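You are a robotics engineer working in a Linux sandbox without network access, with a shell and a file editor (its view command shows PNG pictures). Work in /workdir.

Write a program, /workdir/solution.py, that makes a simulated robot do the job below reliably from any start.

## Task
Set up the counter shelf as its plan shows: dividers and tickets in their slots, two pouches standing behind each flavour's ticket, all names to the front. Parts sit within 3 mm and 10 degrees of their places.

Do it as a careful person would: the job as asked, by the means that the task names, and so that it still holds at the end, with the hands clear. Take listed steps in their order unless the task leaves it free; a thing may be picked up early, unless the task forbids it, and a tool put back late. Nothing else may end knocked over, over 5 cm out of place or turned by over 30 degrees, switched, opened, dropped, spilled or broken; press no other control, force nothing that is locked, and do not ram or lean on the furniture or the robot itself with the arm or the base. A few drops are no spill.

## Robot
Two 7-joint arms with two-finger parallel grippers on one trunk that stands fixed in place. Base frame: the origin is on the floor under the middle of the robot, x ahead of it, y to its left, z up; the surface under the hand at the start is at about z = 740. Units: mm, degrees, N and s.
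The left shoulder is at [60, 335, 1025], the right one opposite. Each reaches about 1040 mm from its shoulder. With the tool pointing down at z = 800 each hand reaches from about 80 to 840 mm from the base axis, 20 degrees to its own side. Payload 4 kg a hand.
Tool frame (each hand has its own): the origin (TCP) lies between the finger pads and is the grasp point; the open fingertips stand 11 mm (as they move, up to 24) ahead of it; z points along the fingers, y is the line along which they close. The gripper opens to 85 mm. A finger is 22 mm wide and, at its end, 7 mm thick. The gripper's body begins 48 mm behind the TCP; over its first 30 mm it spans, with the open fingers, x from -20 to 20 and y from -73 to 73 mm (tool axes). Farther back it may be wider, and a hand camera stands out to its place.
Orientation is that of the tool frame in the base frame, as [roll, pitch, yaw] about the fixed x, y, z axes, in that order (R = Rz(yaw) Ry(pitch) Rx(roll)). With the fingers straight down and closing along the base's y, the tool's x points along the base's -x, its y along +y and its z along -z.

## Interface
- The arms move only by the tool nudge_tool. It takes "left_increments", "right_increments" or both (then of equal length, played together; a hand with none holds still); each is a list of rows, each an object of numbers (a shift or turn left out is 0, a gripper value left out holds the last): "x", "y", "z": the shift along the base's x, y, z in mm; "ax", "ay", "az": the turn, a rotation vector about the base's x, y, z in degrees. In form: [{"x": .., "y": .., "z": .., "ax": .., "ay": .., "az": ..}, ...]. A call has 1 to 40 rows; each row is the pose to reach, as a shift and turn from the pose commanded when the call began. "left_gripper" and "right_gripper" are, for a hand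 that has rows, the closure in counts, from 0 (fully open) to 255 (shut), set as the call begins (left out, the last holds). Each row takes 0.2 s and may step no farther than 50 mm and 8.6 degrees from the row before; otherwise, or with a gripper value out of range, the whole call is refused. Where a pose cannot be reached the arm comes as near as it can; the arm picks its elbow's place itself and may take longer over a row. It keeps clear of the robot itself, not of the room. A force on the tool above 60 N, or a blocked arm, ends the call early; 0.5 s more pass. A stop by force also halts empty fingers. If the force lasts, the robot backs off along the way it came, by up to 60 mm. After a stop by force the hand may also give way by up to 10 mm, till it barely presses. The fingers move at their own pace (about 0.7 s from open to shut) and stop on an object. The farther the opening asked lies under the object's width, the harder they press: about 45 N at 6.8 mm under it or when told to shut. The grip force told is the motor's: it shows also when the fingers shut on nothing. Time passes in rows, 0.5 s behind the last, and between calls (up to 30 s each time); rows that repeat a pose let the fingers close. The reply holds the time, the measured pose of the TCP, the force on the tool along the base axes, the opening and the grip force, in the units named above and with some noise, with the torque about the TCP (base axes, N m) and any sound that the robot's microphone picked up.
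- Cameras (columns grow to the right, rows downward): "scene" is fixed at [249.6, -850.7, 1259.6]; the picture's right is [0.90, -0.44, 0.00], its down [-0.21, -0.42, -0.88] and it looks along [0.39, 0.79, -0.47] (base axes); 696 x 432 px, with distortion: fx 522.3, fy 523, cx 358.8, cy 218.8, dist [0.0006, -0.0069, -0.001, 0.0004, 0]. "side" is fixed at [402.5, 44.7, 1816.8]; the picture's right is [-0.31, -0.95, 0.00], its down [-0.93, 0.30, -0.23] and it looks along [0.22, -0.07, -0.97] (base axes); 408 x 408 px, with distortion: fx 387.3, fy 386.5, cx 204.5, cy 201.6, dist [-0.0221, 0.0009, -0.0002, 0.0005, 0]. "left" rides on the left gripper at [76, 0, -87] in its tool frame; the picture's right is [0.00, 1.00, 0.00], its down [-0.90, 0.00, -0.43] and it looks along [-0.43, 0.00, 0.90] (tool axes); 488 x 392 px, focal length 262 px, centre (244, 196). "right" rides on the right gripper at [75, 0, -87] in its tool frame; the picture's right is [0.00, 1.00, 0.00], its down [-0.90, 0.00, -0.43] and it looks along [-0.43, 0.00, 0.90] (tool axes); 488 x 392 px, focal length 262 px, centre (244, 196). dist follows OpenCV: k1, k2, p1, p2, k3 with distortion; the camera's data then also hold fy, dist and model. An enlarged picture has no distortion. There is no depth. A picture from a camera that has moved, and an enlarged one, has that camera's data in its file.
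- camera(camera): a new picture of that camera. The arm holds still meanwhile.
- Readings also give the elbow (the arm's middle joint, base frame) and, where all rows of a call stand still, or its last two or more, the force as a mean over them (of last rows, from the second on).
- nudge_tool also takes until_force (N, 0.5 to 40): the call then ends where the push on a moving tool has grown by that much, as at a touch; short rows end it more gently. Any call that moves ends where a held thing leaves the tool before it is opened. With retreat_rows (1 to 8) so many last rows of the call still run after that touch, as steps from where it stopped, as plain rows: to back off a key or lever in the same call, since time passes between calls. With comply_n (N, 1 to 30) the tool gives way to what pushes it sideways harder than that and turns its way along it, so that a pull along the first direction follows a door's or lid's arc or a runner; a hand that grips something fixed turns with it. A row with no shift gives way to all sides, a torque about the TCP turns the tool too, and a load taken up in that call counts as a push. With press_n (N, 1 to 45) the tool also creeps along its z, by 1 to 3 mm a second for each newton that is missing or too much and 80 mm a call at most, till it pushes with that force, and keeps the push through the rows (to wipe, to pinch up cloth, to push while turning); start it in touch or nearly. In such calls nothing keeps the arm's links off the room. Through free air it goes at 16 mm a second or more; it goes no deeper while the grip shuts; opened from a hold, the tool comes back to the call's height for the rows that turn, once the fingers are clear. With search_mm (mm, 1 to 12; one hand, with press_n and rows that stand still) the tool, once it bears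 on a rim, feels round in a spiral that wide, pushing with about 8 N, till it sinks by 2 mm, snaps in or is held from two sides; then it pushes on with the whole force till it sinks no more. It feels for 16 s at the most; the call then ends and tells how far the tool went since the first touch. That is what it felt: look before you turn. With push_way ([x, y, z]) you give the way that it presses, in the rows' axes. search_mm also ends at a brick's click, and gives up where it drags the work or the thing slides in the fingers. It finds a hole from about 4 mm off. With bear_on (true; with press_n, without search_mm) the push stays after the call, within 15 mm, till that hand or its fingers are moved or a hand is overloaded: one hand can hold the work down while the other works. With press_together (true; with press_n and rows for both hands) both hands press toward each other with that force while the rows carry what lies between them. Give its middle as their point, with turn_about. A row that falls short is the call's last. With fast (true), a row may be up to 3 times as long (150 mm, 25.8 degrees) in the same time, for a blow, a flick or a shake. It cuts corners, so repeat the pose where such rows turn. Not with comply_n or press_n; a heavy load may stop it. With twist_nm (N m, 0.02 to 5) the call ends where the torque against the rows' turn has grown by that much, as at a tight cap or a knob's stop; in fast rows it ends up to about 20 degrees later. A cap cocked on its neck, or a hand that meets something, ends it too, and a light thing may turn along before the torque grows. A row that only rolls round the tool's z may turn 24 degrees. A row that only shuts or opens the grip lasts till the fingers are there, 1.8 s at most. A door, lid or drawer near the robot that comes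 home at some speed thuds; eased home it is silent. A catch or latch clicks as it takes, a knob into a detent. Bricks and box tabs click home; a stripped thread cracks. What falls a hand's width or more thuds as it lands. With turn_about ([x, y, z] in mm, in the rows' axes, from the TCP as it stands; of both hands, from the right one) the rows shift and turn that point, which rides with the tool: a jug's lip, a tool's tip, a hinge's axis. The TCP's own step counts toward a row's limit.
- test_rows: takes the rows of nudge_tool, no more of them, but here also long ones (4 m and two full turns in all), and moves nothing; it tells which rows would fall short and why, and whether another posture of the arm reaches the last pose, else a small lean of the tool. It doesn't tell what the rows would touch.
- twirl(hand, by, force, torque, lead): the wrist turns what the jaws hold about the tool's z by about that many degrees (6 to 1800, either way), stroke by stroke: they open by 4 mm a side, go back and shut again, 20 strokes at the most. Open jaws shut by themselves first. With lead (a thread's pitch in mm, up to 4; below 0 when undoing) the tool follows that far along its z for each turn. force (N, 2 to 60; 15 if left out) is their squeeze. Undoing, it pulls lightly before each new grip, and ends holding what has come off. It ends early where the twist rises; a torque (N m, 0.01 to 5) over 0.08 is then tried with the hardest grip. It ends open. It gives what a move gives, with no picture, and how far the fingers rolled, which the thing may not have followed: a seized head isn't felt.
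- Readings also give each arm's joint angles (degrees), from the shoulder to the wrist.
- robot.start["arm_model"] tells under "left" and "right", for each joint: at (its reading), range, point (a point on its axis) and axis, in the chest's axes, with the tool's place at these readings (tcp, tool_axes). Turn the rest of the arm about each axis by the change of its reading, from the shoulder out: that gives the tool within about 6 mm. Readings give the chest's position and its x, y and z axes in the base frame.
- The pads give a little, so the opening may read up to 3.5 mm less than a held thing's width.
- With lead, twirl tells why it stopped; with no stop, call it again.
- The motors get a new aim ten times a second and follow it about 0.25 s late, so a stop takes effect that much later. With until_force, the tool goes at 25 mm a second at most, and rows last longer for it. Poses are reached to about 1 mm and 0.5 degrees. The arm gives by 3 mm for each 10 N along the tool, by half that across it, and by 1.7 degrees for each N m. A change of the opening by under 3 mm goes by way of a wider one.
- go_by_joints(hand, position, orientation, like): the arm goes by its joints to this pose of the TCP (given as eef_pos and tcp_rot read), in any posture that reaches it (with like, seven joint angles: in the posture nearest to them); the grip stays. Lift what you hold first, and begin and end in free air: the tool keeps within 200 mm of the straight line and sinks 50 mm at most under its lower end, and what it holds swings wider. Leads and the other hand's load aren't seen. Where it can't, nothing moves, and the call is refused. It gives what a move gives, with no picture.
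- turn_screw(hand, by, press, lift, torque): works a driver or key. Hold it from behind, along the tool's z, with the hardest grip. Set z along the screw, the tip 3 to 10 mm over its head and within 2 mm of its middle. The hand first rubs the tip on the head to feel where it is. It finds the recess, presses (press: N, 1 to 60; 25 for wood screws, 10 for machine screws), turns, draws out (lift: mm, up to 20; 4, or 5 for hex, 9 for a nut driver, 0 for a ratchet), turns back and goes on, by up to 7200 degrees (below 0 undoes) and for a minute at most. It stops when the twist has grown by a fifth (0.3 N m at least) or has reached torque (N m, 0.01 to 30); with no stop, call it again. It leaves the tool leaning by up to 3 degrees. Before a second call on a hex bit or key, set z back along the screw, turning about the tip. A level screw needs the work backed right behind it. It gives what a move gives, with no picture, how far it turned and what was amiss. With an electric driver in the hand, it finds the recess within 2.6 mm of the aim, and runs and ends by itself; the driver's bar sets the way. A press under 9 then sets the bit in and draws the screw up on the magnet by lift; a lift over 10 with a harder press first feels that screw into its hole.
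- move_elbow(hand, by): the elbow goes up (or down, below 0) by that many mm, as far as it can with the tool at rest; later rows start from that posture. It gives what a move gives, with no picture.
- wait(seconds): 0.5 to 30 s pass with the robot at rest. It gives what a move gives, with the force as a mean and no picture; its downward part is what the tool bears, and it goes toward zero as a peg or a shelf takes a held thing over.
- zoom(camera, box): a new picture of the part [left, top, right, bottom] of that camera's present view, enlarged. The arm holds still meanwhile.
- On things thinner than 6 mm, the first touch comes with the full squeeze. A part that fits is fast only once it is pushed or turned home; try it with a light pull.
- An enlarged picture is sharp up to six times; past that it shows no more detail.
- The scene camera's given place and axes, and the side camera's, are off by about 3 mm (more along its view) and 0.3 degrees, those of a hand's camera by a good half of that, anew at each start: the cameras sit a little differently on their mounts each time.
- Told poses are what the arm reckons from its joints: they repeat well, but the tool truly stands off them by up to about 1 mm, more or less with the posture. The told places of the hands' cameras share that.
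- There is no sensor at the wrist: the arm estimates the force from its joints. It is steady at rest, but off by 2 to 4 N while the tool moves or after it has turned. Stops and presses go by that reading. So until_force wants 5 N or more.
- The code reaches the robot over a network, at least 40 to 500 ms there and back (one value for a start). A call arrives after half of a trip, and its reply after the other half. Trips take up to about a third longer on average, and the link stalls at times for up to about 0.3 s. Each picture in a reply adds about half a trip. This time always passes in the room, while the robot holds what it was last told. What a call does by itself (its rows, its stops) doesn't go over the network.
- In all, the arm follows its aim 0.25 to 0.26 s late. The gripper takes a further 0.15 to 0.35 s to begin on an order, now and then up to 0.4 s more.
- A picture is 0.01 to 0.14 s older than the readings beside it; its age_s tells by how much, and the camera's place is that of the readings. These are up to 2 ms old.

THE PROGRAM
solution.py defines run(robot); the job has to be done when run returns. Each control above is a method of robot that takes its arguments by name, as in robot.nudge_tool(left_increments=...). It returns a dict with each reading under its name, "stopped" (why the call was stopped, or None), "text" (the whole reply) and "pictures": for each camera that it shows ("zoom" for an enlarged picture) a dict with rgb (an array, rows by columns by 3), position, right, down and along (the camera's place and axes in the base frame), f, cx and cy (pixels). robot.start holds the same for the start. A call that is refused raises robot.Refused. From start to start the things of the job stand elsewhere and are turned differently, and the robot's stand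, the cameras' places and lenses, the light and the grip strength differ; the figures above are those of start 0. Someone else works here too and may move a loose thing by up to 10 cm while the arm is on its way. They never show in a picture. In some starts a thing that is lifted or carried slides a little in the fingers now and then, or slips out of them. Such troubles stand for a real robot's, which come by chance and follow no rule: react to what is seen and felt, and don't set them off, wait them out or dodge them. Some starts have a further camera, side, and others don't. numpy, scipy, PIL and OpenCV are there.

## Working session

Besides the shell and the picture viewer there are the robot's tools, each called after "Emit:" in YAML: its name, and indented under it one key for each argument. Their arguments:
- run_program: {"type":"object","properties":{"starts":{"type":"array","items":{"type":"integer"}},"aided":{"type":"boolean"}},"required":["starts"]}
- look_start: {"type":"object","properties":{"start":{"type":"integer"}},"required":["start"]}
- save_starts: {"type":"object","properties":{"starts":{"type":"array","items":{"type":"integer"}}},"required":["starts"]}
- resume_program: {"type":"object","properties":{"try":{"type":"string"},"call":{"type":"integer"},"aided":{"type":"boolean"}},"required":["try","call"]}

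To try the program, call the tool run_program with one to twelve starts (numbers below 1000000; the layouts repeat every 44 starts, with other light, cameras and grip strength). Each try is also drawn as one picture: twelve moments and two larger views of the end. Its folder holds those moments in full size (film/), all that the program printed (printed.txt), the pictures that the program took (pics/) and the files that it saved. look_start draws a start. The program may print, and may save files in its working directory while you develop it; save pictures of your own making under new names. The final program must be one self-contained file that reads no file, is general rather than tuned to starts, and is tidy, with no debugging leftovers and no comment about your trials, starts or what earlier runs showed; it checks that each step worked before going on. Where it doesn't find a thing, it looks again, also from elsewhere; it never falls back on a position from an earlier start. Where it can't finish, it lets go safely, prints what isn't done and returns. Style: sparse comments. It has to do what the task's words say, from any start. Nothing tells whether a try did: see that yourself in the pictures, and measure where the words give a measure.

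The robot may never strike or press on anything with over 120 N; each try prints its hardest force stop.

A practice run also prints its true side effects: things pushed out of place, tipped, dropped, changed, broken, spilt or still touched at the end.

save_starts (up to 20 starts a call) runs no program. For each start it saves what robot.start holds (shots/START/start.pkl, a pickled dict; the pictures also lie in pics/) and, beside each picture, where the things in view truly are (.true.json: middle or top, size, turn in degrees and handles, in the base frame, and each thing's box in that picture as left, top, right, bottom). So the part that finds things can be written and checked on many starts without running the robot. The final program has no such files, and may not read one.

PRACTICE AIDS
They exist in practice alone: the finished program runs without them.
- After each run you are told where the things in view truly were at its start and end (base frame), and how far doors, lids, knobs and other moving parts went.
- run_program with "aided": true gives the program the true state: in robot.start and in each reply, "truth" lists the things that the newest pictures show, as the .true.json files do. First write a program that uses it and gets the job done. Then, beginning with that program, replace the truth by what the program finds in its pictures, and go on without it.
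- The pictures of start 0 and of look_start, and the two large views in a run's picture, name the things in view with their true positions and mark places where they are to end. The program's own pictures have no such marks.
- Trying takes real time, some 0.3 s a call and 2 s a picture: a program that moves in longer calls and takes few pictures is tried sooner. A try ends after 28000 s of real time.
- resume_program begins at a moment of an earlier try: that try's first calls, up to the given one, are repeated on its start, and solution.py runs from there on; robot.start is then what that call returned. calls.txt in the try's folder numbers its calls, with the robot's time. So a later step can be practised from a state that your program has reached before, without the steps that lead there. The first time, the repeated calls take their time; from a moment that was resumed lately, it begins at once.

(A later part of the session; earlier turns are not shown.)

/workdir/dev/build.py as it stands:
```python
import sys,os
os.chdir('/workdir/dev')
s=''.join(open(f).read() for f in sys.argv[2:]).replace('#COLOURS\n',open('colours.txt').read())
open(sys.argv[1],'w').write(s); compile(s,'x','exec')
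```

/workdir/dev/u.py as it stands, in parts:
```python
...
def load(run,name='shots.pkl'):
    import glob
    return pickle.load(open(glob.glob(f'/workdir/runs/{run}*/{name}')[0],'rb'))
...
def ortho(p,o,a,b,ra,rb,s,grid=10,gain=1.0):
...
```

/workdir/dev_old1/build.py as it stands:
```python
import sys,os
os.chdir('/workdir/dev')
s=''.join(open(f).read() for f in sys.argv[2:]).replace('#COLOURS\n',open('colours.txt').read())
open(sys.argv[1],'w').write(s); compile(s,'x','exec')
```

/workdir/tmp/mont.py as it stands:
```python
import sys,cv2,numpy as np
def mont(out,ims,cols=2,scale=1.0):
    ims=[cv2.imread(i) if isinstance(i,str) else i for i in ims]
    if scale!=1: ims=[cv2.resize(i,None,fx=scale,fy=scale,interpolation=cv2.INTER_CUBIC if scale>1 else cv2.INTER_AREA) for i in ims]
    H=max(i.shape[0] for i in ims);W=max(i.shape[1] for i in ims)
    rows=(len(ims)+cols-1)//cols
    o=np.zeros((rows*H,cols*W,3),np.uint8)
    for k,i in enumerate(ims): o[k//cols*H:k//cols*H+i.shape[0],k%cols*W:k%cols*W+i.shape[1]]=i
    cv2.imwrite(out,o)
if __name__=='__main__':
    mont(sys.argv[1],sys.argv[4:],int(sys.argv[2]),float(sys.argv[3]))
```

View /workdir/tmp/a.png

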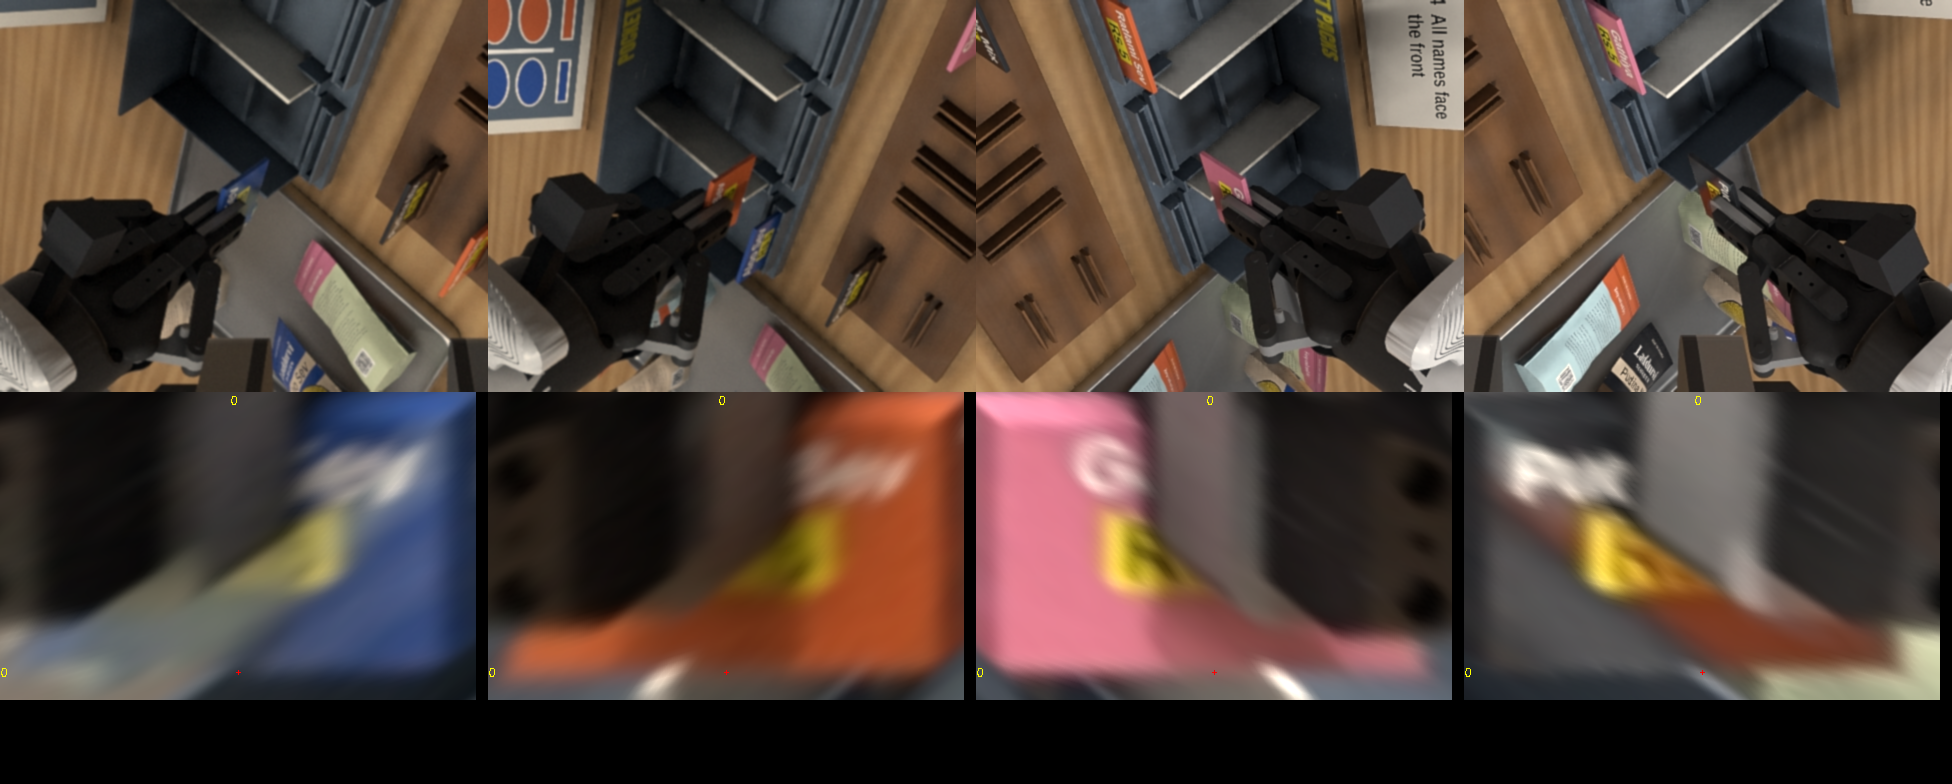

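```bash
cd /workdir/tmp && python3 mont.py a.png 3 0.9 ../shots/{1,8,11,20,29,23}/pics/000_scene.png
```

```text
(no output)
```

View /workdir/tmp/a.png

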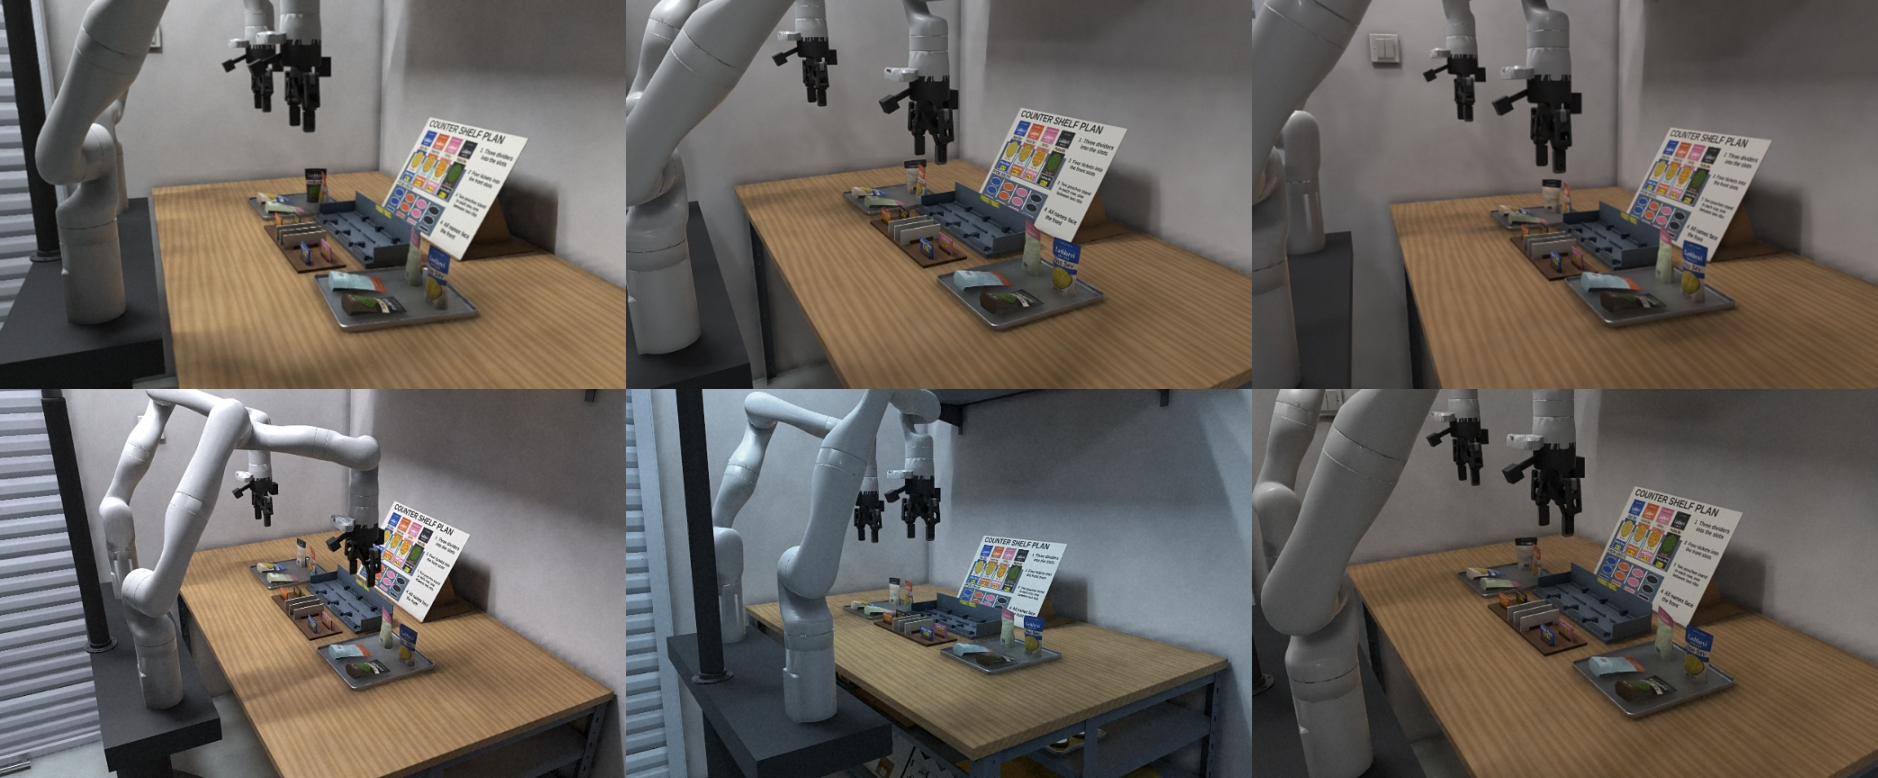

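```bash
cd /workdir/dev && cat > t19.py <<'E'
from v import *
ims=[]
for s,F in ((29,(698,80)),(20,(698,-70)),(1,(648,-120)),(13,(648,30))):
    p=pickle.load(open(f'../shots/{s}/start.pkl','rb'))['pictures']['scene']
    # plane of the left wall: y = frame_y+735, axes: x relative to the frame, z down
    ims.append(ortho(p,(F[0],F[1]+735,0),(1,0,0),(0,0,-1),(-1100,500),(-1700,-500),0.55,100,1.2))
mont('/workdir/tmp/a.png',ims,2)
E
python3 t19.py
```

```text
(no output)
```

View /workdir/tmp/a.png

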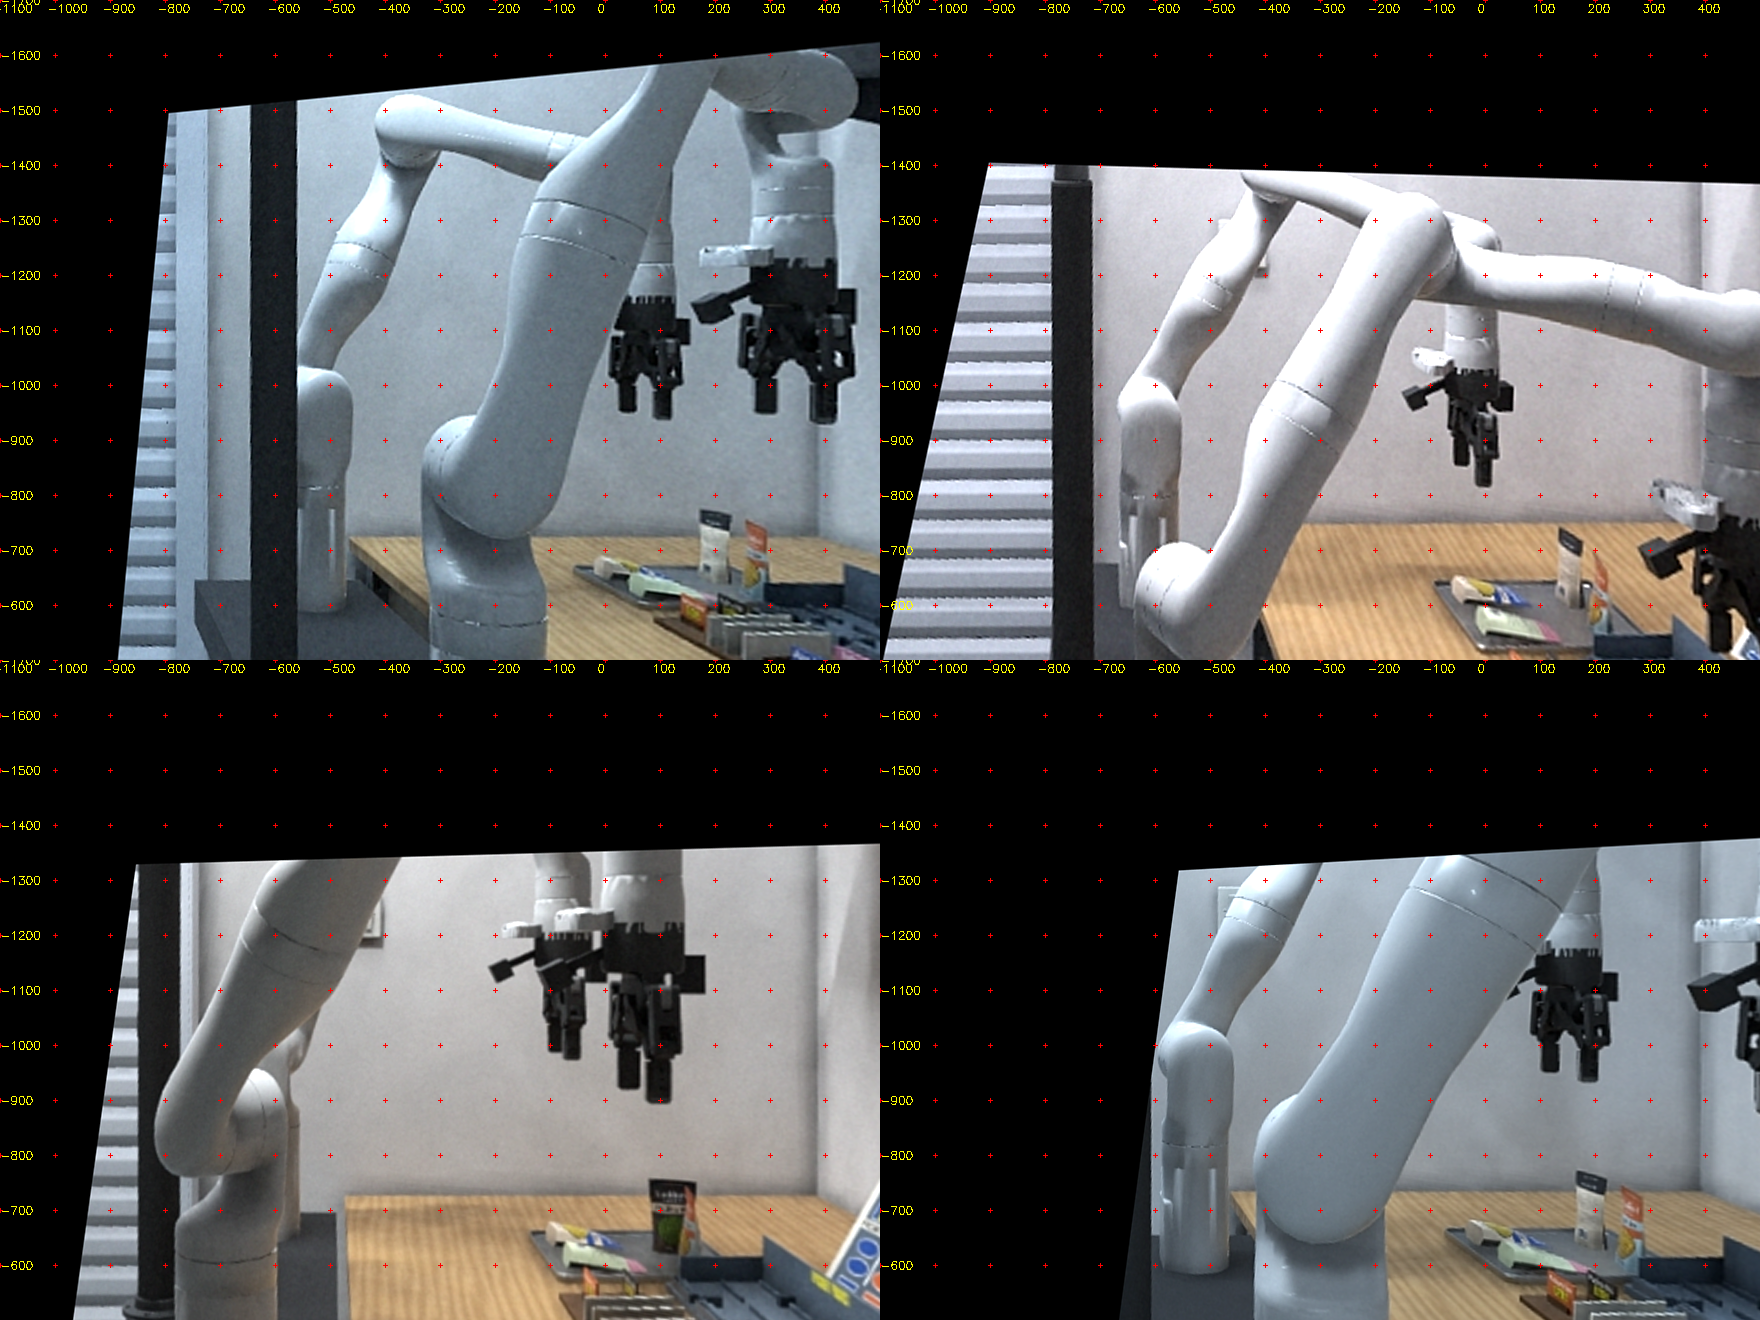

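```bash
cd /workdir/dev && ls -la && wc -l p*.py d_*.py && cat p1_geom.py p2_shapes.py
```

```text
total 284
drwxr-xr-x 2 agent agent  4096 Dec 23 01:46 .
drwxr-xr-x 9 agent agent  4096 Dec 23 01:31 ..
-rw-r--r-- 1 agent agent  3659 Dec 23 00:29 base0.py
-rw-r--r-- 1 agent agent   190 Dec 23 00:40 build.py
-rw-r--r-- 1 agent agent   873 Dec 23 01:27 colours.txt
-rw-r--r-- 1 agent agent  3233 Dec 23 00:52 d_log.py
-rw-r--r-- 1 agent agent    88 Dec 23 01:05 d_only.py
-rw-r--r-- 1 agent agent   751 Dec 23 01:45 d_room.py
-rw-r--r-- 1 agent agent   939 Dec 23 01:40 d_survey.py
-rw-r--r-- 1 agent agent  1586 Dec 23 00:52 d_true.py
-rw-r--r-- 1 agent agent  1919 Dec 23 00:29 e1.py
-rw-r--r-- 1 agent agent  3271 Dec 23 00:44 e2.py
-rw-r--r-- 1 agent agent  1494 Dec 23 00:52 fake.py
-rw-r--r-- 1 agent agent   862 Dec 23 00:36 fing.py
-rw-r--r-- 1 agent agent  3157 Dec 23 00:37 fing2.py
-rw-r--r-- 1 agent agent  1582 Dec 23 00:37 fing3.py
-rw-r--r-- 1 agent agent 59287 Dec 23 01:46 lib.py
-rw-r--r-- 1 agent agent  5011 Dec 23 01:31 p1_geom.py
-rw-r--r-- 1 agent agent 12852 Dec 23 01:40 p2_shapes.py
-rw-r--r-- 1 agent agent 13295 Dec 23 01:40 p3_vision.py
-rw-r--r-- 1 agent agent  8963 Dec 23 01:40 p4_arm.py
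-rw-r--r-- 1 agent agent 10361 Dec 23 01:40 p5_counter.py
-rw-r--r-- 1 agent agent  7941 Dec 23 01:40 p6_job.py
-rw-r--r-- 1 agent agent   635 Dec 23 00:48 t1.py
-rw-r--r-- 1 agent agent   736 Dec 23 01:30 t10.py
-rw-r--r-- 1 agent agent   498 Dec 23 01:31 t11.py
-rw-r--r-- 1 agent agent   689 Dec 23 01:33 t12.py
-rw-r--r-- 1 agent agent   831 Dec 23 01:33 t13.py
-rw-r--r-- 1 agent agent  1242 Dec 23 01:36 t14.py
-rw-r--r-- 1 agent agent   765 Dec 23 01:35 t15.py
-rw-r--r-- 1 agent agent   869 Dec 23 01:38 t16.py
-rw-r--r-- 1 agent agent  1732 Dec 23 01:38 t17.py
-rw-r--r-- 1 agent agent   669 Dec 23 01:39 t18.py
-rw-r--r-- 1 agent agent   388 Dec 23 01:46 t19.py
-rw-r--r-- 1 agent agent   980 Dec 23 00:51 t2.py
-rw-r--r-- 1 agent agent   442 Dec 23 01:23 t3.py
-rw-r--r-- 1 agent agent   572 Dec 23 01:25 t4.py
-rw-r--r-- 1 agent agent  1628 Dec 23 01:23 t5.py
-rw-r--r-- 1 agent agent  2548 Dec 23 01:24 t6.py
-rw-r--r-- 1 agent agent  2550 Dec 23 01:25 t7.py
-rw-r--r-- 1 agent agent  1132 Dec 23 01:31 t8.py
-rw-r--r-- 1 agent agent   276 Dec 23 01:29 t9.py
-rw-r--r-- 1 agent agent  2158 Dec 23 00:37 tri.py
-rw-r--r-- 1 agent agent  1217 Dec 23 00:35 u.py
-rw-r--r-- 1 agent agent  2541 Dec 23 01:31 v.py
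  145 p1_geom.py
  293 p2_shapes.py
  250 p3_vision.py
  201 p4_arm.py
  198 p5_counter.py
  165 p6_job.py
   58 d_log.py
    1 d_only.py
   12 d_room.py
   20 d_survey.py
   24 d_true.py
 1367 total
"""Sets up the counter shelf as its plan shows: dividers, then tickets, then pouches.

Poses are 4x4 matrices, in mm. A thing's own axes are x to the right as seen from its front,
y to its back and z up, from the middle of its foot.
"""
import itertools
from collections import namedtuple

import cv2
import numpy as np
from numpy.linalg import inv, norm
from scipy.optimize import linear_sum_assignment
from scipy.spatial.transform import Rotation


# ---------------------------------------------------------------- geometry

def shift(x=0.0, y=0.0, z=0.0):
    pose = np.eye(4)
    pose[:3, 3] = x, y, z
    return pose


def turn(axes, degrees):
    pose = np.eye(4)
    pose[:3, :3] = Rotation.from_euler(axes, degrees, degrees=True).as_matrix()
    return pose


def motion(steps):
    """Poses from shifts and rotation vectors (..., 6)."""
    steps = np.asarray(steps, float)
    poses = np.tile(np.eye(4), steps.shape[:-1] + (1, 1))
    poses[..., :3, :3] = Rotation.from_rotvec(steps[..., 3:], degrees=True).as_matrix()
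    poses[..., :3, 3] = steps[..., :3]
    return poses


def placed(pose, point):
    pose = pose.copy()
    pose[..., :3, 3] = point
    return pose


def apply(pose, points):
    return np.asarray(points, float) @ pose[:3, :3].T + pose[:3, 3]


def unit(vectors):
    return vectors / np.maximum(norm(vectors, axis=-1, keepdims=True), 1e-9)


def dot(a, b):
    return (a * b).sum(-1)


def angle(a, b):
    return np.degrees(np.arccos(np.clip(dot(unit(a), unit(b)), -1, 1)))


def step_between(a, b):
    """Shift and rotation vector that take pose a to pose b."""
    spin = Rotation.from_matrix(b[:3, :3] @ a[:3, :3].T).as_rotvec(degrees=True)
    return np.r_[b[:3, 3] - a[:3, 3], spin]


def near(a, b, mm, degrees):
    step = step_between(a, b)
    return norm(step[:3]) <= mm and norm(step[3:]) <= degrees


UP = np.array([0.0, 0.0, 1.0])
CUBE = np.array(list(itertools.product((-1.0, 1.0), repeat=3)))


class Boxes:
    """Oriented boxes, for clearances and lines of sight."""

    def __init__(self, poses=(), halves=()):
        self.poses = np.reshape(poses, (-1, 4, 4))
        self.halves = np.reshape(halves, (-1, 3))

    @classmethod
    def spanning(cls, *spans):
        """From rows x0, x1, y0, y1, z0, z1."""
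        spans = np.reshape(spans, (-1, 3, 2))
        return cls([shift(*span.mean(1)) for span in spans], np.ptp(spans, axis=2) / 2)

    def __add__(self, other):
        return Boxes(np.r_[self.poses, other.poses], np.r_[self.halves, other.halves])

    def at(self, pose):
        return Boxes(pose @ self.poses, self.halves)

    def grown(self, mm):
        return Boxes(self.poses, self.halves + mm)

    def corners(self):
        local = CUBE * self.halves[:, None]
        return local @ self.poses[:, :3, :3].transpose(0, 2, 1) + self.poses[:, None, :3, 3]

    def extents(self):
        return dot(np.abs(self.poses[:, :3, :3]), self.halves[:, None])

    def gap(self, other, most=30.0):
        """Least clearance to the other boxes, by separating axes; below 0 they overlap."""
        offsets = other.poses[None, :, :3, 3] - self.poses[:, None, :3, 3]
        apart = (np.abs(offsets) - self.extents()[:, None] - other.extents()).max(2)
        i, j = np.nonzero(apart < most)
        if not len(i):
            return most
        a = self.poses[i, :3, :3].transpose(0, 2, 1)
        b = other.poses[j, :3, :3].transpose(0, 2, 1)
        crossed = np.cross(a[:, :, None], b[:, None]).reshape(-1, 9, 3) + 1e-6
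        axes = np.concatenate([a, b, unit(crossed)], 1)
        gaps = np.abs(dot(axes, offsets[i, j][:, None]))
        for sides, halves in ((a, self.halves[i]), (b, other.halves[j])):
            gaps -= dot(np.abs(axes @ sides.transpose(0, 2, 1)), halves[:, None])
        return min(most, gaps.max(1).min())

    def hit(self, origin, rays):
        """The multiple of each ray at which it first enters a box."""
        first = np.full(len(rays), np.inf)
        ways = unit(rays)
        for pose, half in zip(self.poses, self.halves):
            offset = pose[:3, 3] - origin
            beside = offset @ offset - half @ half
            close = np.nonzero(ways @ offset > (np.sqrt(beside) if beside > 0 else -np.inf))[0]
            if len(close):
                scale = 1 / (rays[close] @ pose[:3, :3] + 1e-12)
                middle, spread = offset @ pose[:3, :3] * scale, half * np.abs(scale)
                enter, leave = (middle - spread).max(1), (middle + spread).min(1)
                met = (enter < leave) & (enter > 0)
                first[close[met]] = np.minimum(first[close[met]], enter[met])
        return first


def bar(start, end, half_x, half_y):
    """A box round the line between two points."""
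    start, end = np.asarray(start, float), np.asarray(end, float)
    z = unit(end - start)
    y = unit(np.cross(z, [1, 0, 0]))
    pose = shift(*(start + end) / 2)
    pose[:3, :3] = np.c_[np.cross(y, z), y, z]
    return Boxes([pose], [half_x, half_y, norm(end - start) / 2 + half_y])


# ---------------------------------------------------------------- models of the things

Design = namedtuple('Design', 'band front back disc fullness lean twist')
FLAVOURS = {
    'aloo sev': Design('blue', 'beige', 'beige', 'yellow', 1.05, 2.0, -0.9),
    'ratlami sev': Design('orange', 'sky', 'sky', 'gold', 1.13, -1.6, 0.8),
    'gathiya': Design('pink', 'sage', 'sage', 'gold', 1.1, 1.2, -2.7),
    'pudina mix': Design('black', 'brown', 'beige', 'green', 0.88, -0.9, -0.9),
}

# Mean and spread of log brightness, redness and yellowness, in pictures balanced on the table.
COLOURS = {
#COLOURS
}
INK = {name: index for index, name in enumerate(COLOURS)}

ROW_X = (-135, -45, 45, 135)
DIVIDER_X = (-90, 0, 90)
DIVIDER_Y, TICKET_Y = 9.0, -56.0
BACK_CELL_Y, FRONT_CELL_Y = 28.7, -19.8
TABLE_Z, SHELF_Z = 740.0, 14.0
POUCH_HEIGHT = 104.5
FRAME_WALLS = ((-183, 183, 61, 64, SHELF_Z, 74.5),
               (-183, -180, -46, 61, SHELF_Z, 48), (180, 183, -46, 61, SHELF_Z, 48))

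Grasp = namedtuple('Grasp', 'tool width opening cost')
Outline = namedtuple('Outline', 'points tangents normals beyond inks')
Skin = namedtuple('Skin', 'points normals areas inks')


def fingertip(width):
    """How far the fingertips stand ahead of the TCP at an opening."""
    return np.sqrt(57 ** 2 - (width / 2 - 6) ** 2) - 32.7


def hand_boxes(width, margin=0):
    half, tip = width / 2, fingertip(width)
    crank = (0, 56 + 0.3 * half - 0.0037 * half ** 2, -62 - 0.6 * half)
    finger = Boxes.spanning((-11, 11, 0, 7, -38, 0), (-8, 8, 7, 13.5, -38, -6),
                            (-15, 15, 0, 13, -47, -34), (-13, 13, 13, 31, -52, -39))
    finger = (finger.at(shift(0, half, tip)) + bar((0, half + 7, tip - 46), (0, 13, -73), 19, 6)
              + bar((0, half + 25, tip - 46), crank, 14, 6) + bar(crank, (0, 31, -80), 6, 6))
    body = Boxes.spanning((-38, 38, -17, 17, -90, -52), (-20, 20, -42, 42, -95, -62),
                          (-39, 39, -39, 39, -250, -90), (-57, -32, -22, 22, -122, -74),
                          (60, 100, -17, 17, -117, -74), (35, 80, -48, 48, -170, -130),
                          (-48, 48, -48, 48, -355, -250))
    return finger + finger.at(turn('z', 180)) + body.grown(margin)


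def grasps_at(point, closing, approach, depth, width, opening, cost):
    """Both grasps whose fingertips reach by depth past the point."""
    found = []
    for y in (np.array(closing, float), -np.array(closing, float)):
        tool = shift(*(point + (depth - fingertip(width)) * approach))
        tool[:3, :3] = np.c_[np.cross(y, approach), y, approach]
        found.append(Grasp(tool, width, opening, cost))
    return found


def slanted(axis, degrees):
    return -turn(axis, degrees)[:3, 2]


def loft(rings):
    """The faces of a solid, from its counter-clockwise sections, lowest first."""
    rings = np.asarray(rings, float)
    faces = [rings[0][::-1], rings[-1]]
    for low, high in zip(rings, rings[1:]):
        faces += [np.array([low[k - 1], low[k], high[k], high[k - 1]]) for k in range(len(low))]
    return faces


def block(x0, x1, y0, y1, z0, z1):
    return loft([[(x0, y0, z), (x1, y0, z), (x1, y1, z), (x0, y1, z)] for z in (z0, z1)])


def area_vector(face):
    return np.cross(face, np.roll(face, -1, 0)).sum(0) / 2


def spaced(length, spacing):
    count = max(1, round(length / spacing))
    return (np.arange(count) + 0.5) / count


class Shape:
    """What is known of a kind of thing: its boxes, outline, coloured skin and grasps."""
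    spacing, hollow, slots = 3.0, False, ()
    twins = stances = (np.eye(4),)

    def __init__(self, spans, solids=None, prints=()):
        self.boxes = Boxes.spanning(*spans)
        corners = self.boxes.corners().reshape(-1, 3)
        self.middle = (corners.min(0) + corners.max(0)) / 2
        solids = solids or [block(*span) for span in spans]
        self.vertices = np.unique(np.vstack([face for solid in solids for face in solid]), axis=0)
        self.outline = self.sample_edges(solids, prints)
        self.skin = self.sample_faces([face for solid in solids for face in solid])

    def ink(self, point, normal):
        raise NotImplementedError

    def lowest(self, poses):
        return (poses[..., 2, :3] @ self.vertices.T).min(-1) + poses[..., 2, 3]

    def resting(self, pose, floor=TABLE_Z):
        return shift(z=floor - self.lowest(pose)) @ pose

    def distance(self, a, b):
        """How far any corner lies apart in two poses."""
        return min(norm(apply(a, self.vertices) - apply(b @ twin, self.vertices), axis=1).max()
                   for twin in self.twins)

    def sample_edges(self, solids, prints):
        edges = [(a, b, normal, -normal) for a, b, normal in prints]
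        for solid in solids:
            sides = {(tuple(a), tuple(b)): unit(area_vector(face))
                     for face in solid for a, b in zip(np.roll(face, 1, 0), face)}
            edges += [(np.array(a), np.array(b), sides[a, b], sides[b, a]) for a, b in sides]
        rows = []
        for a, b, normal, beyond in edges:
            tangent = unit(b - a)
            inward = np.cross(normal, tangent)
            for point in a + np.outer(spaced(norm(b - a), self.spacing), b - a):
                rows.append((point, tangent, normal, beyond, INK[self.ink(point + inward, normal)]))
        return Outline(*map(np.array, zip(*rows)))

    def sample_faces(self, faces):
        rows = []
        for face in faces:
            for k in range(len(face) // 2 - 1):
                a, b, c, d = quad = face[[k, k + 1, -k - 2, -k - 1]]
                area = area_vector(quad)
                cells = list(itertools.product(spaced(norm(b - a), 2 * self.spacing),
                                               spaced(norm(c - b), 2 * self.spacing)))
                for u, v in cells if norm(area) > len(cells) * self.spacing ** 2 / 2 else ():
                    point = (a + u * (b - a)) * (1 - v) + (d + u * (c - d)) * v
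                    rows.append((point, unit(area), norm(area) / len(cells),
                                 INK[self.ink(point, unit(area))]))
        return Skin(*map(np.array, zip(*rows)))


class Fixture(Shape):
    spacing, hollow = 5.0, True

    def __init__(self, colour, spans, solids=None):
        self.colour = colour
        super().__init__(spans, solids)

    def ink(self, point, normal):
        return self.colour


def frame_shape():
    spans = [(-183, 183, -64, 64, 0, SHELF_Z), *FRAME_WALLS]
    for x in ROW_X:
        spans.append((x - 34, x + 34, TICKET_Y - 5.3, TICKET_Y + 5.3, SHELF_Z, 25.5))
        spans += [(x - 34, x + 34, y - 2, y + 2, SHELF_Z, 21.5) for y in (-44, 4.4, 53)]
    for x in DIVIDER_X:
        spans += [(x - 5.3, x + 5.3, *ends, SHELF_Z, 27.5) for ends in ((-46.5, -26.5), (42, 61))]
    return Fixture('slate', spans)


def tray_shape():
    spans = [(-110, 110, -125, 125, 0, 4)]
    spans += [(x - 2.5, x + 2.5, -120, 120, 4, 10) for x in (-107, 107)]
    spans += [(-105, 105, y - 2.5, y + 2.5, 4, 10) for y in (-122, 122)]
    rings = [[(-x, -y, z), (x, -y, z), (x, y, z), (-x, y, z)]
             for x, y, z in ((106, 121, 0), (110, 125, 10))]
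    return Fixture('steel', spans, [loft(rings)])


def rack_shape():
    spans = [(-160, 160, -55, 55, 0, 8)]
    spans += [(x - 5, x + 5, -30, 30, 8, 16) for x in (-36, 0, 36)]
    spans += [(x - 22, x + 22, y - 5, y + 5, 8, 16) for x in (-115, 115) for y in (-24, 24)]
    return Fixture('walnut', spans)


class Plate(Shape):
    """A divider or, with a price label on its front, a ticket."""
    spacing, squeeze, seating_force = 2.0, 7, 10
    stances = [turn('x', 90), turn('x', -90)] + [turn('y', roll) for roll in (0, 90, 180, 270)]

    def __init__(self, length, colour, labelled):
        self.colour, self.labelled = colour, labelled
        label = np.array([(-15, -1.5, 11), (15, -1.5, 11), (15, -1.5, 22.5), (-15, -1.5, 22.5)])
        prints = [(a, b, np.array([0, -1.0, 0])) for a, b in zip(np.roll(label, 1, 0), label)]
        super().__init__([(-length / 2, length / 2, -1.5, 1.5, 0, 36)],
                         prints=prints if labelled else ())
        if not labelled:
            self.twins = [shift(z=18) @ turn('xz', flips) @ shift(z=-18)
                          for flips in itertools.product((0, 180), repeat=2)]
        rails = ([shift(x, y, 8) for x in (-115, 115) for y in (-24, 24)] if labelled
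                 else [shift(x, 0, 8) @ turn('z', 90) for x in (-36, 0, 36)])
        self.slots = np.array([rail @ turn('z', yaw) for rail in rails for yaw in (0, 180)])
        self.grasps = []
        for lean in range(-40, 41, 5):
            self.grasps += grasps_at(np.array([0, 0, 28 + abs(lean) / 10]), (0, 1, 0),
                                     slanted('y', lean), 9, 3, 20, (lean / 25) ** 2)

    def ink(self, point, normal):
        on_label = self.labelled and normal[1] < -0.5 and abs(point[0]) < 15 and 11 < point[2] < 22.5
        return 'yellow' if on_label else self.colour


class Pouch(Shape):
    squeeze, seating_force = 5, 7
    stances = (np.eye(4), turn('x', 98), turn('x', -98))
    LEVELS = (0, 15, 32, 50, 66, 80, 92, POUCH_HEIGHT)
    HALF_WIDTHS = (28.3, 27.7, 28, 29.2, 30.8, 32.4, 33.7, 34)
    HALF_DEPTHS = (13.8, 14, 13.5, 11.5, 8.5, 4.5, 0.6, 0.3)

    def __init__(self, design):
        self.design = design
        rings = []
        for z, half in zip(self.LEVELS, self.HALF_WIDTHS):
            xs = np.array([-half, -19.5, 0, 19.5, half])
            rings.append([self.surface(x * -side, z, side) for side in (-1, 1) for x in xs])
        across = np.array([-27, -19.5, 0, 19.5, 27])
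        around = np.linspace(0, 2 * np.pi, 25)
        lines = [(1, [(-x, 80.5) for x in across]), (-1, [(x, 70) for x in across]),
                 (-1, [(x, 58) for x in across]),
                 (-1, np.c_[23 * np.cos(around), 34 + 21 * np.sin(around)])]
        prints = []
        for side, line in lines:
            points = [self.surface(x, z, side) for x, z in line]
            prints += [(a, b, unit(np.array([(a[0] + b[0]) / 100, side, 0.1])))
                       for a, b in zip(points, points[1:])]
        super().__init__([(-30, 30, -14, 14, 0, 45), (-31.5, 31.5, -11.5, 11.5, 45, 66),
                          (-33, 33, -7.5, 7.5, 66, 84), (-34, 34, -2.5, 2.5, 84, POUCH_HEIGHT)],
                         [loft(rings)], prints)
        self.grasps = []
        for lean in range(-50, 51, 10):
            self.grasps += grasps_at(np.array([0, 0, 96]), (0, 1, 0), slanted('y', lean),
                                     5, 8, 30, 0.3 + (lean / 30) ** 2)
        for lean in range(-80, 81, 5):
            height = np.interp(abs(lean), (30, 70), (85, 52))
            width = 2 * np.interp(height + 8, self.LEVELS, self.HALF_WIDTHS)
            self.grasps += grasps_at(np.array([0, 0, height]), (1, 0, 0), slanted('x', lean),
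                                     np.interp(abs(lean), (30, 60), (9, 4)), width, width + 12,
                                     (lean / 60) ** 2)

    def surface(self, x, z, side):
        half = np.interp(z, self.LEVELS, self.HALF_WIDTHS)
        shoulder = np.interp(z, (0, 40), (0.93, 0.7))
        depth = np.interp(z, self.LEVELS, self.HALF_DEPTHS) * np.interp(z, (0, 45), (1, self.design.fullness))
        bulge = max(0.3, depth * np.interp(abs(x), (0, 19.5, half), (1, shoulder, 0)))
        warp = (self.design.lean + self.design.twist * x / 34) * (z / POUCH_HEIGHT) ** 3
        return np.array([x, side * bulge + warp, z])

    def ink(self, point, normal):
        x, _, z = point
        if normal[1] > 0:
            return self.design.band if z > 80.5 else self.design.back
        if np.hypot(x / 23, (z - 34) / 21) < 1:
            return self.design.disc
        if 58 < z < 70:
            return self.design.back
        return self.design.band if z > 49 else self.design.front


class Pads(Shape):
    """The grey sides of the open finger pads, in the tool's frame."""
    spacing = 1.3
    INNER, OUTER, HEEL, TIP = 44.15, 49.45, -26.3, 8.7

    def __init__(self):
        prints = []
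        for y0, y1 in ((self.INNER, self.OUTER), (-self.OUTER, -self.INNER)):
            strip = np.array([(11, y0, self.HEEL), (11, y1, self.HEEL),
                              (11, y1, self.TIP), (11, y0, self.TIP)])
            prints += [(a, b, np.array([1.0, 0, 0])) for a, b in zip(np.roll(strip, 1, 0), strip)]
        self.outline = self.sample_edges((), prints)

    def ink(self, point, normal):
        return 'pad'


class Thing:
    def __init__(self, name, shape, pose=None):
        self.name, self.shape, self.pose = name, shape, pose

    def boxes(self):
        return self.shape.boxes.at(self.pose)

    def middle(self):
        return apply(self.pose, self.shape.middle)

    def surroundings(self, mm):
        return self.boxes().grown(mm).corners().reshape(-1, 3)
```

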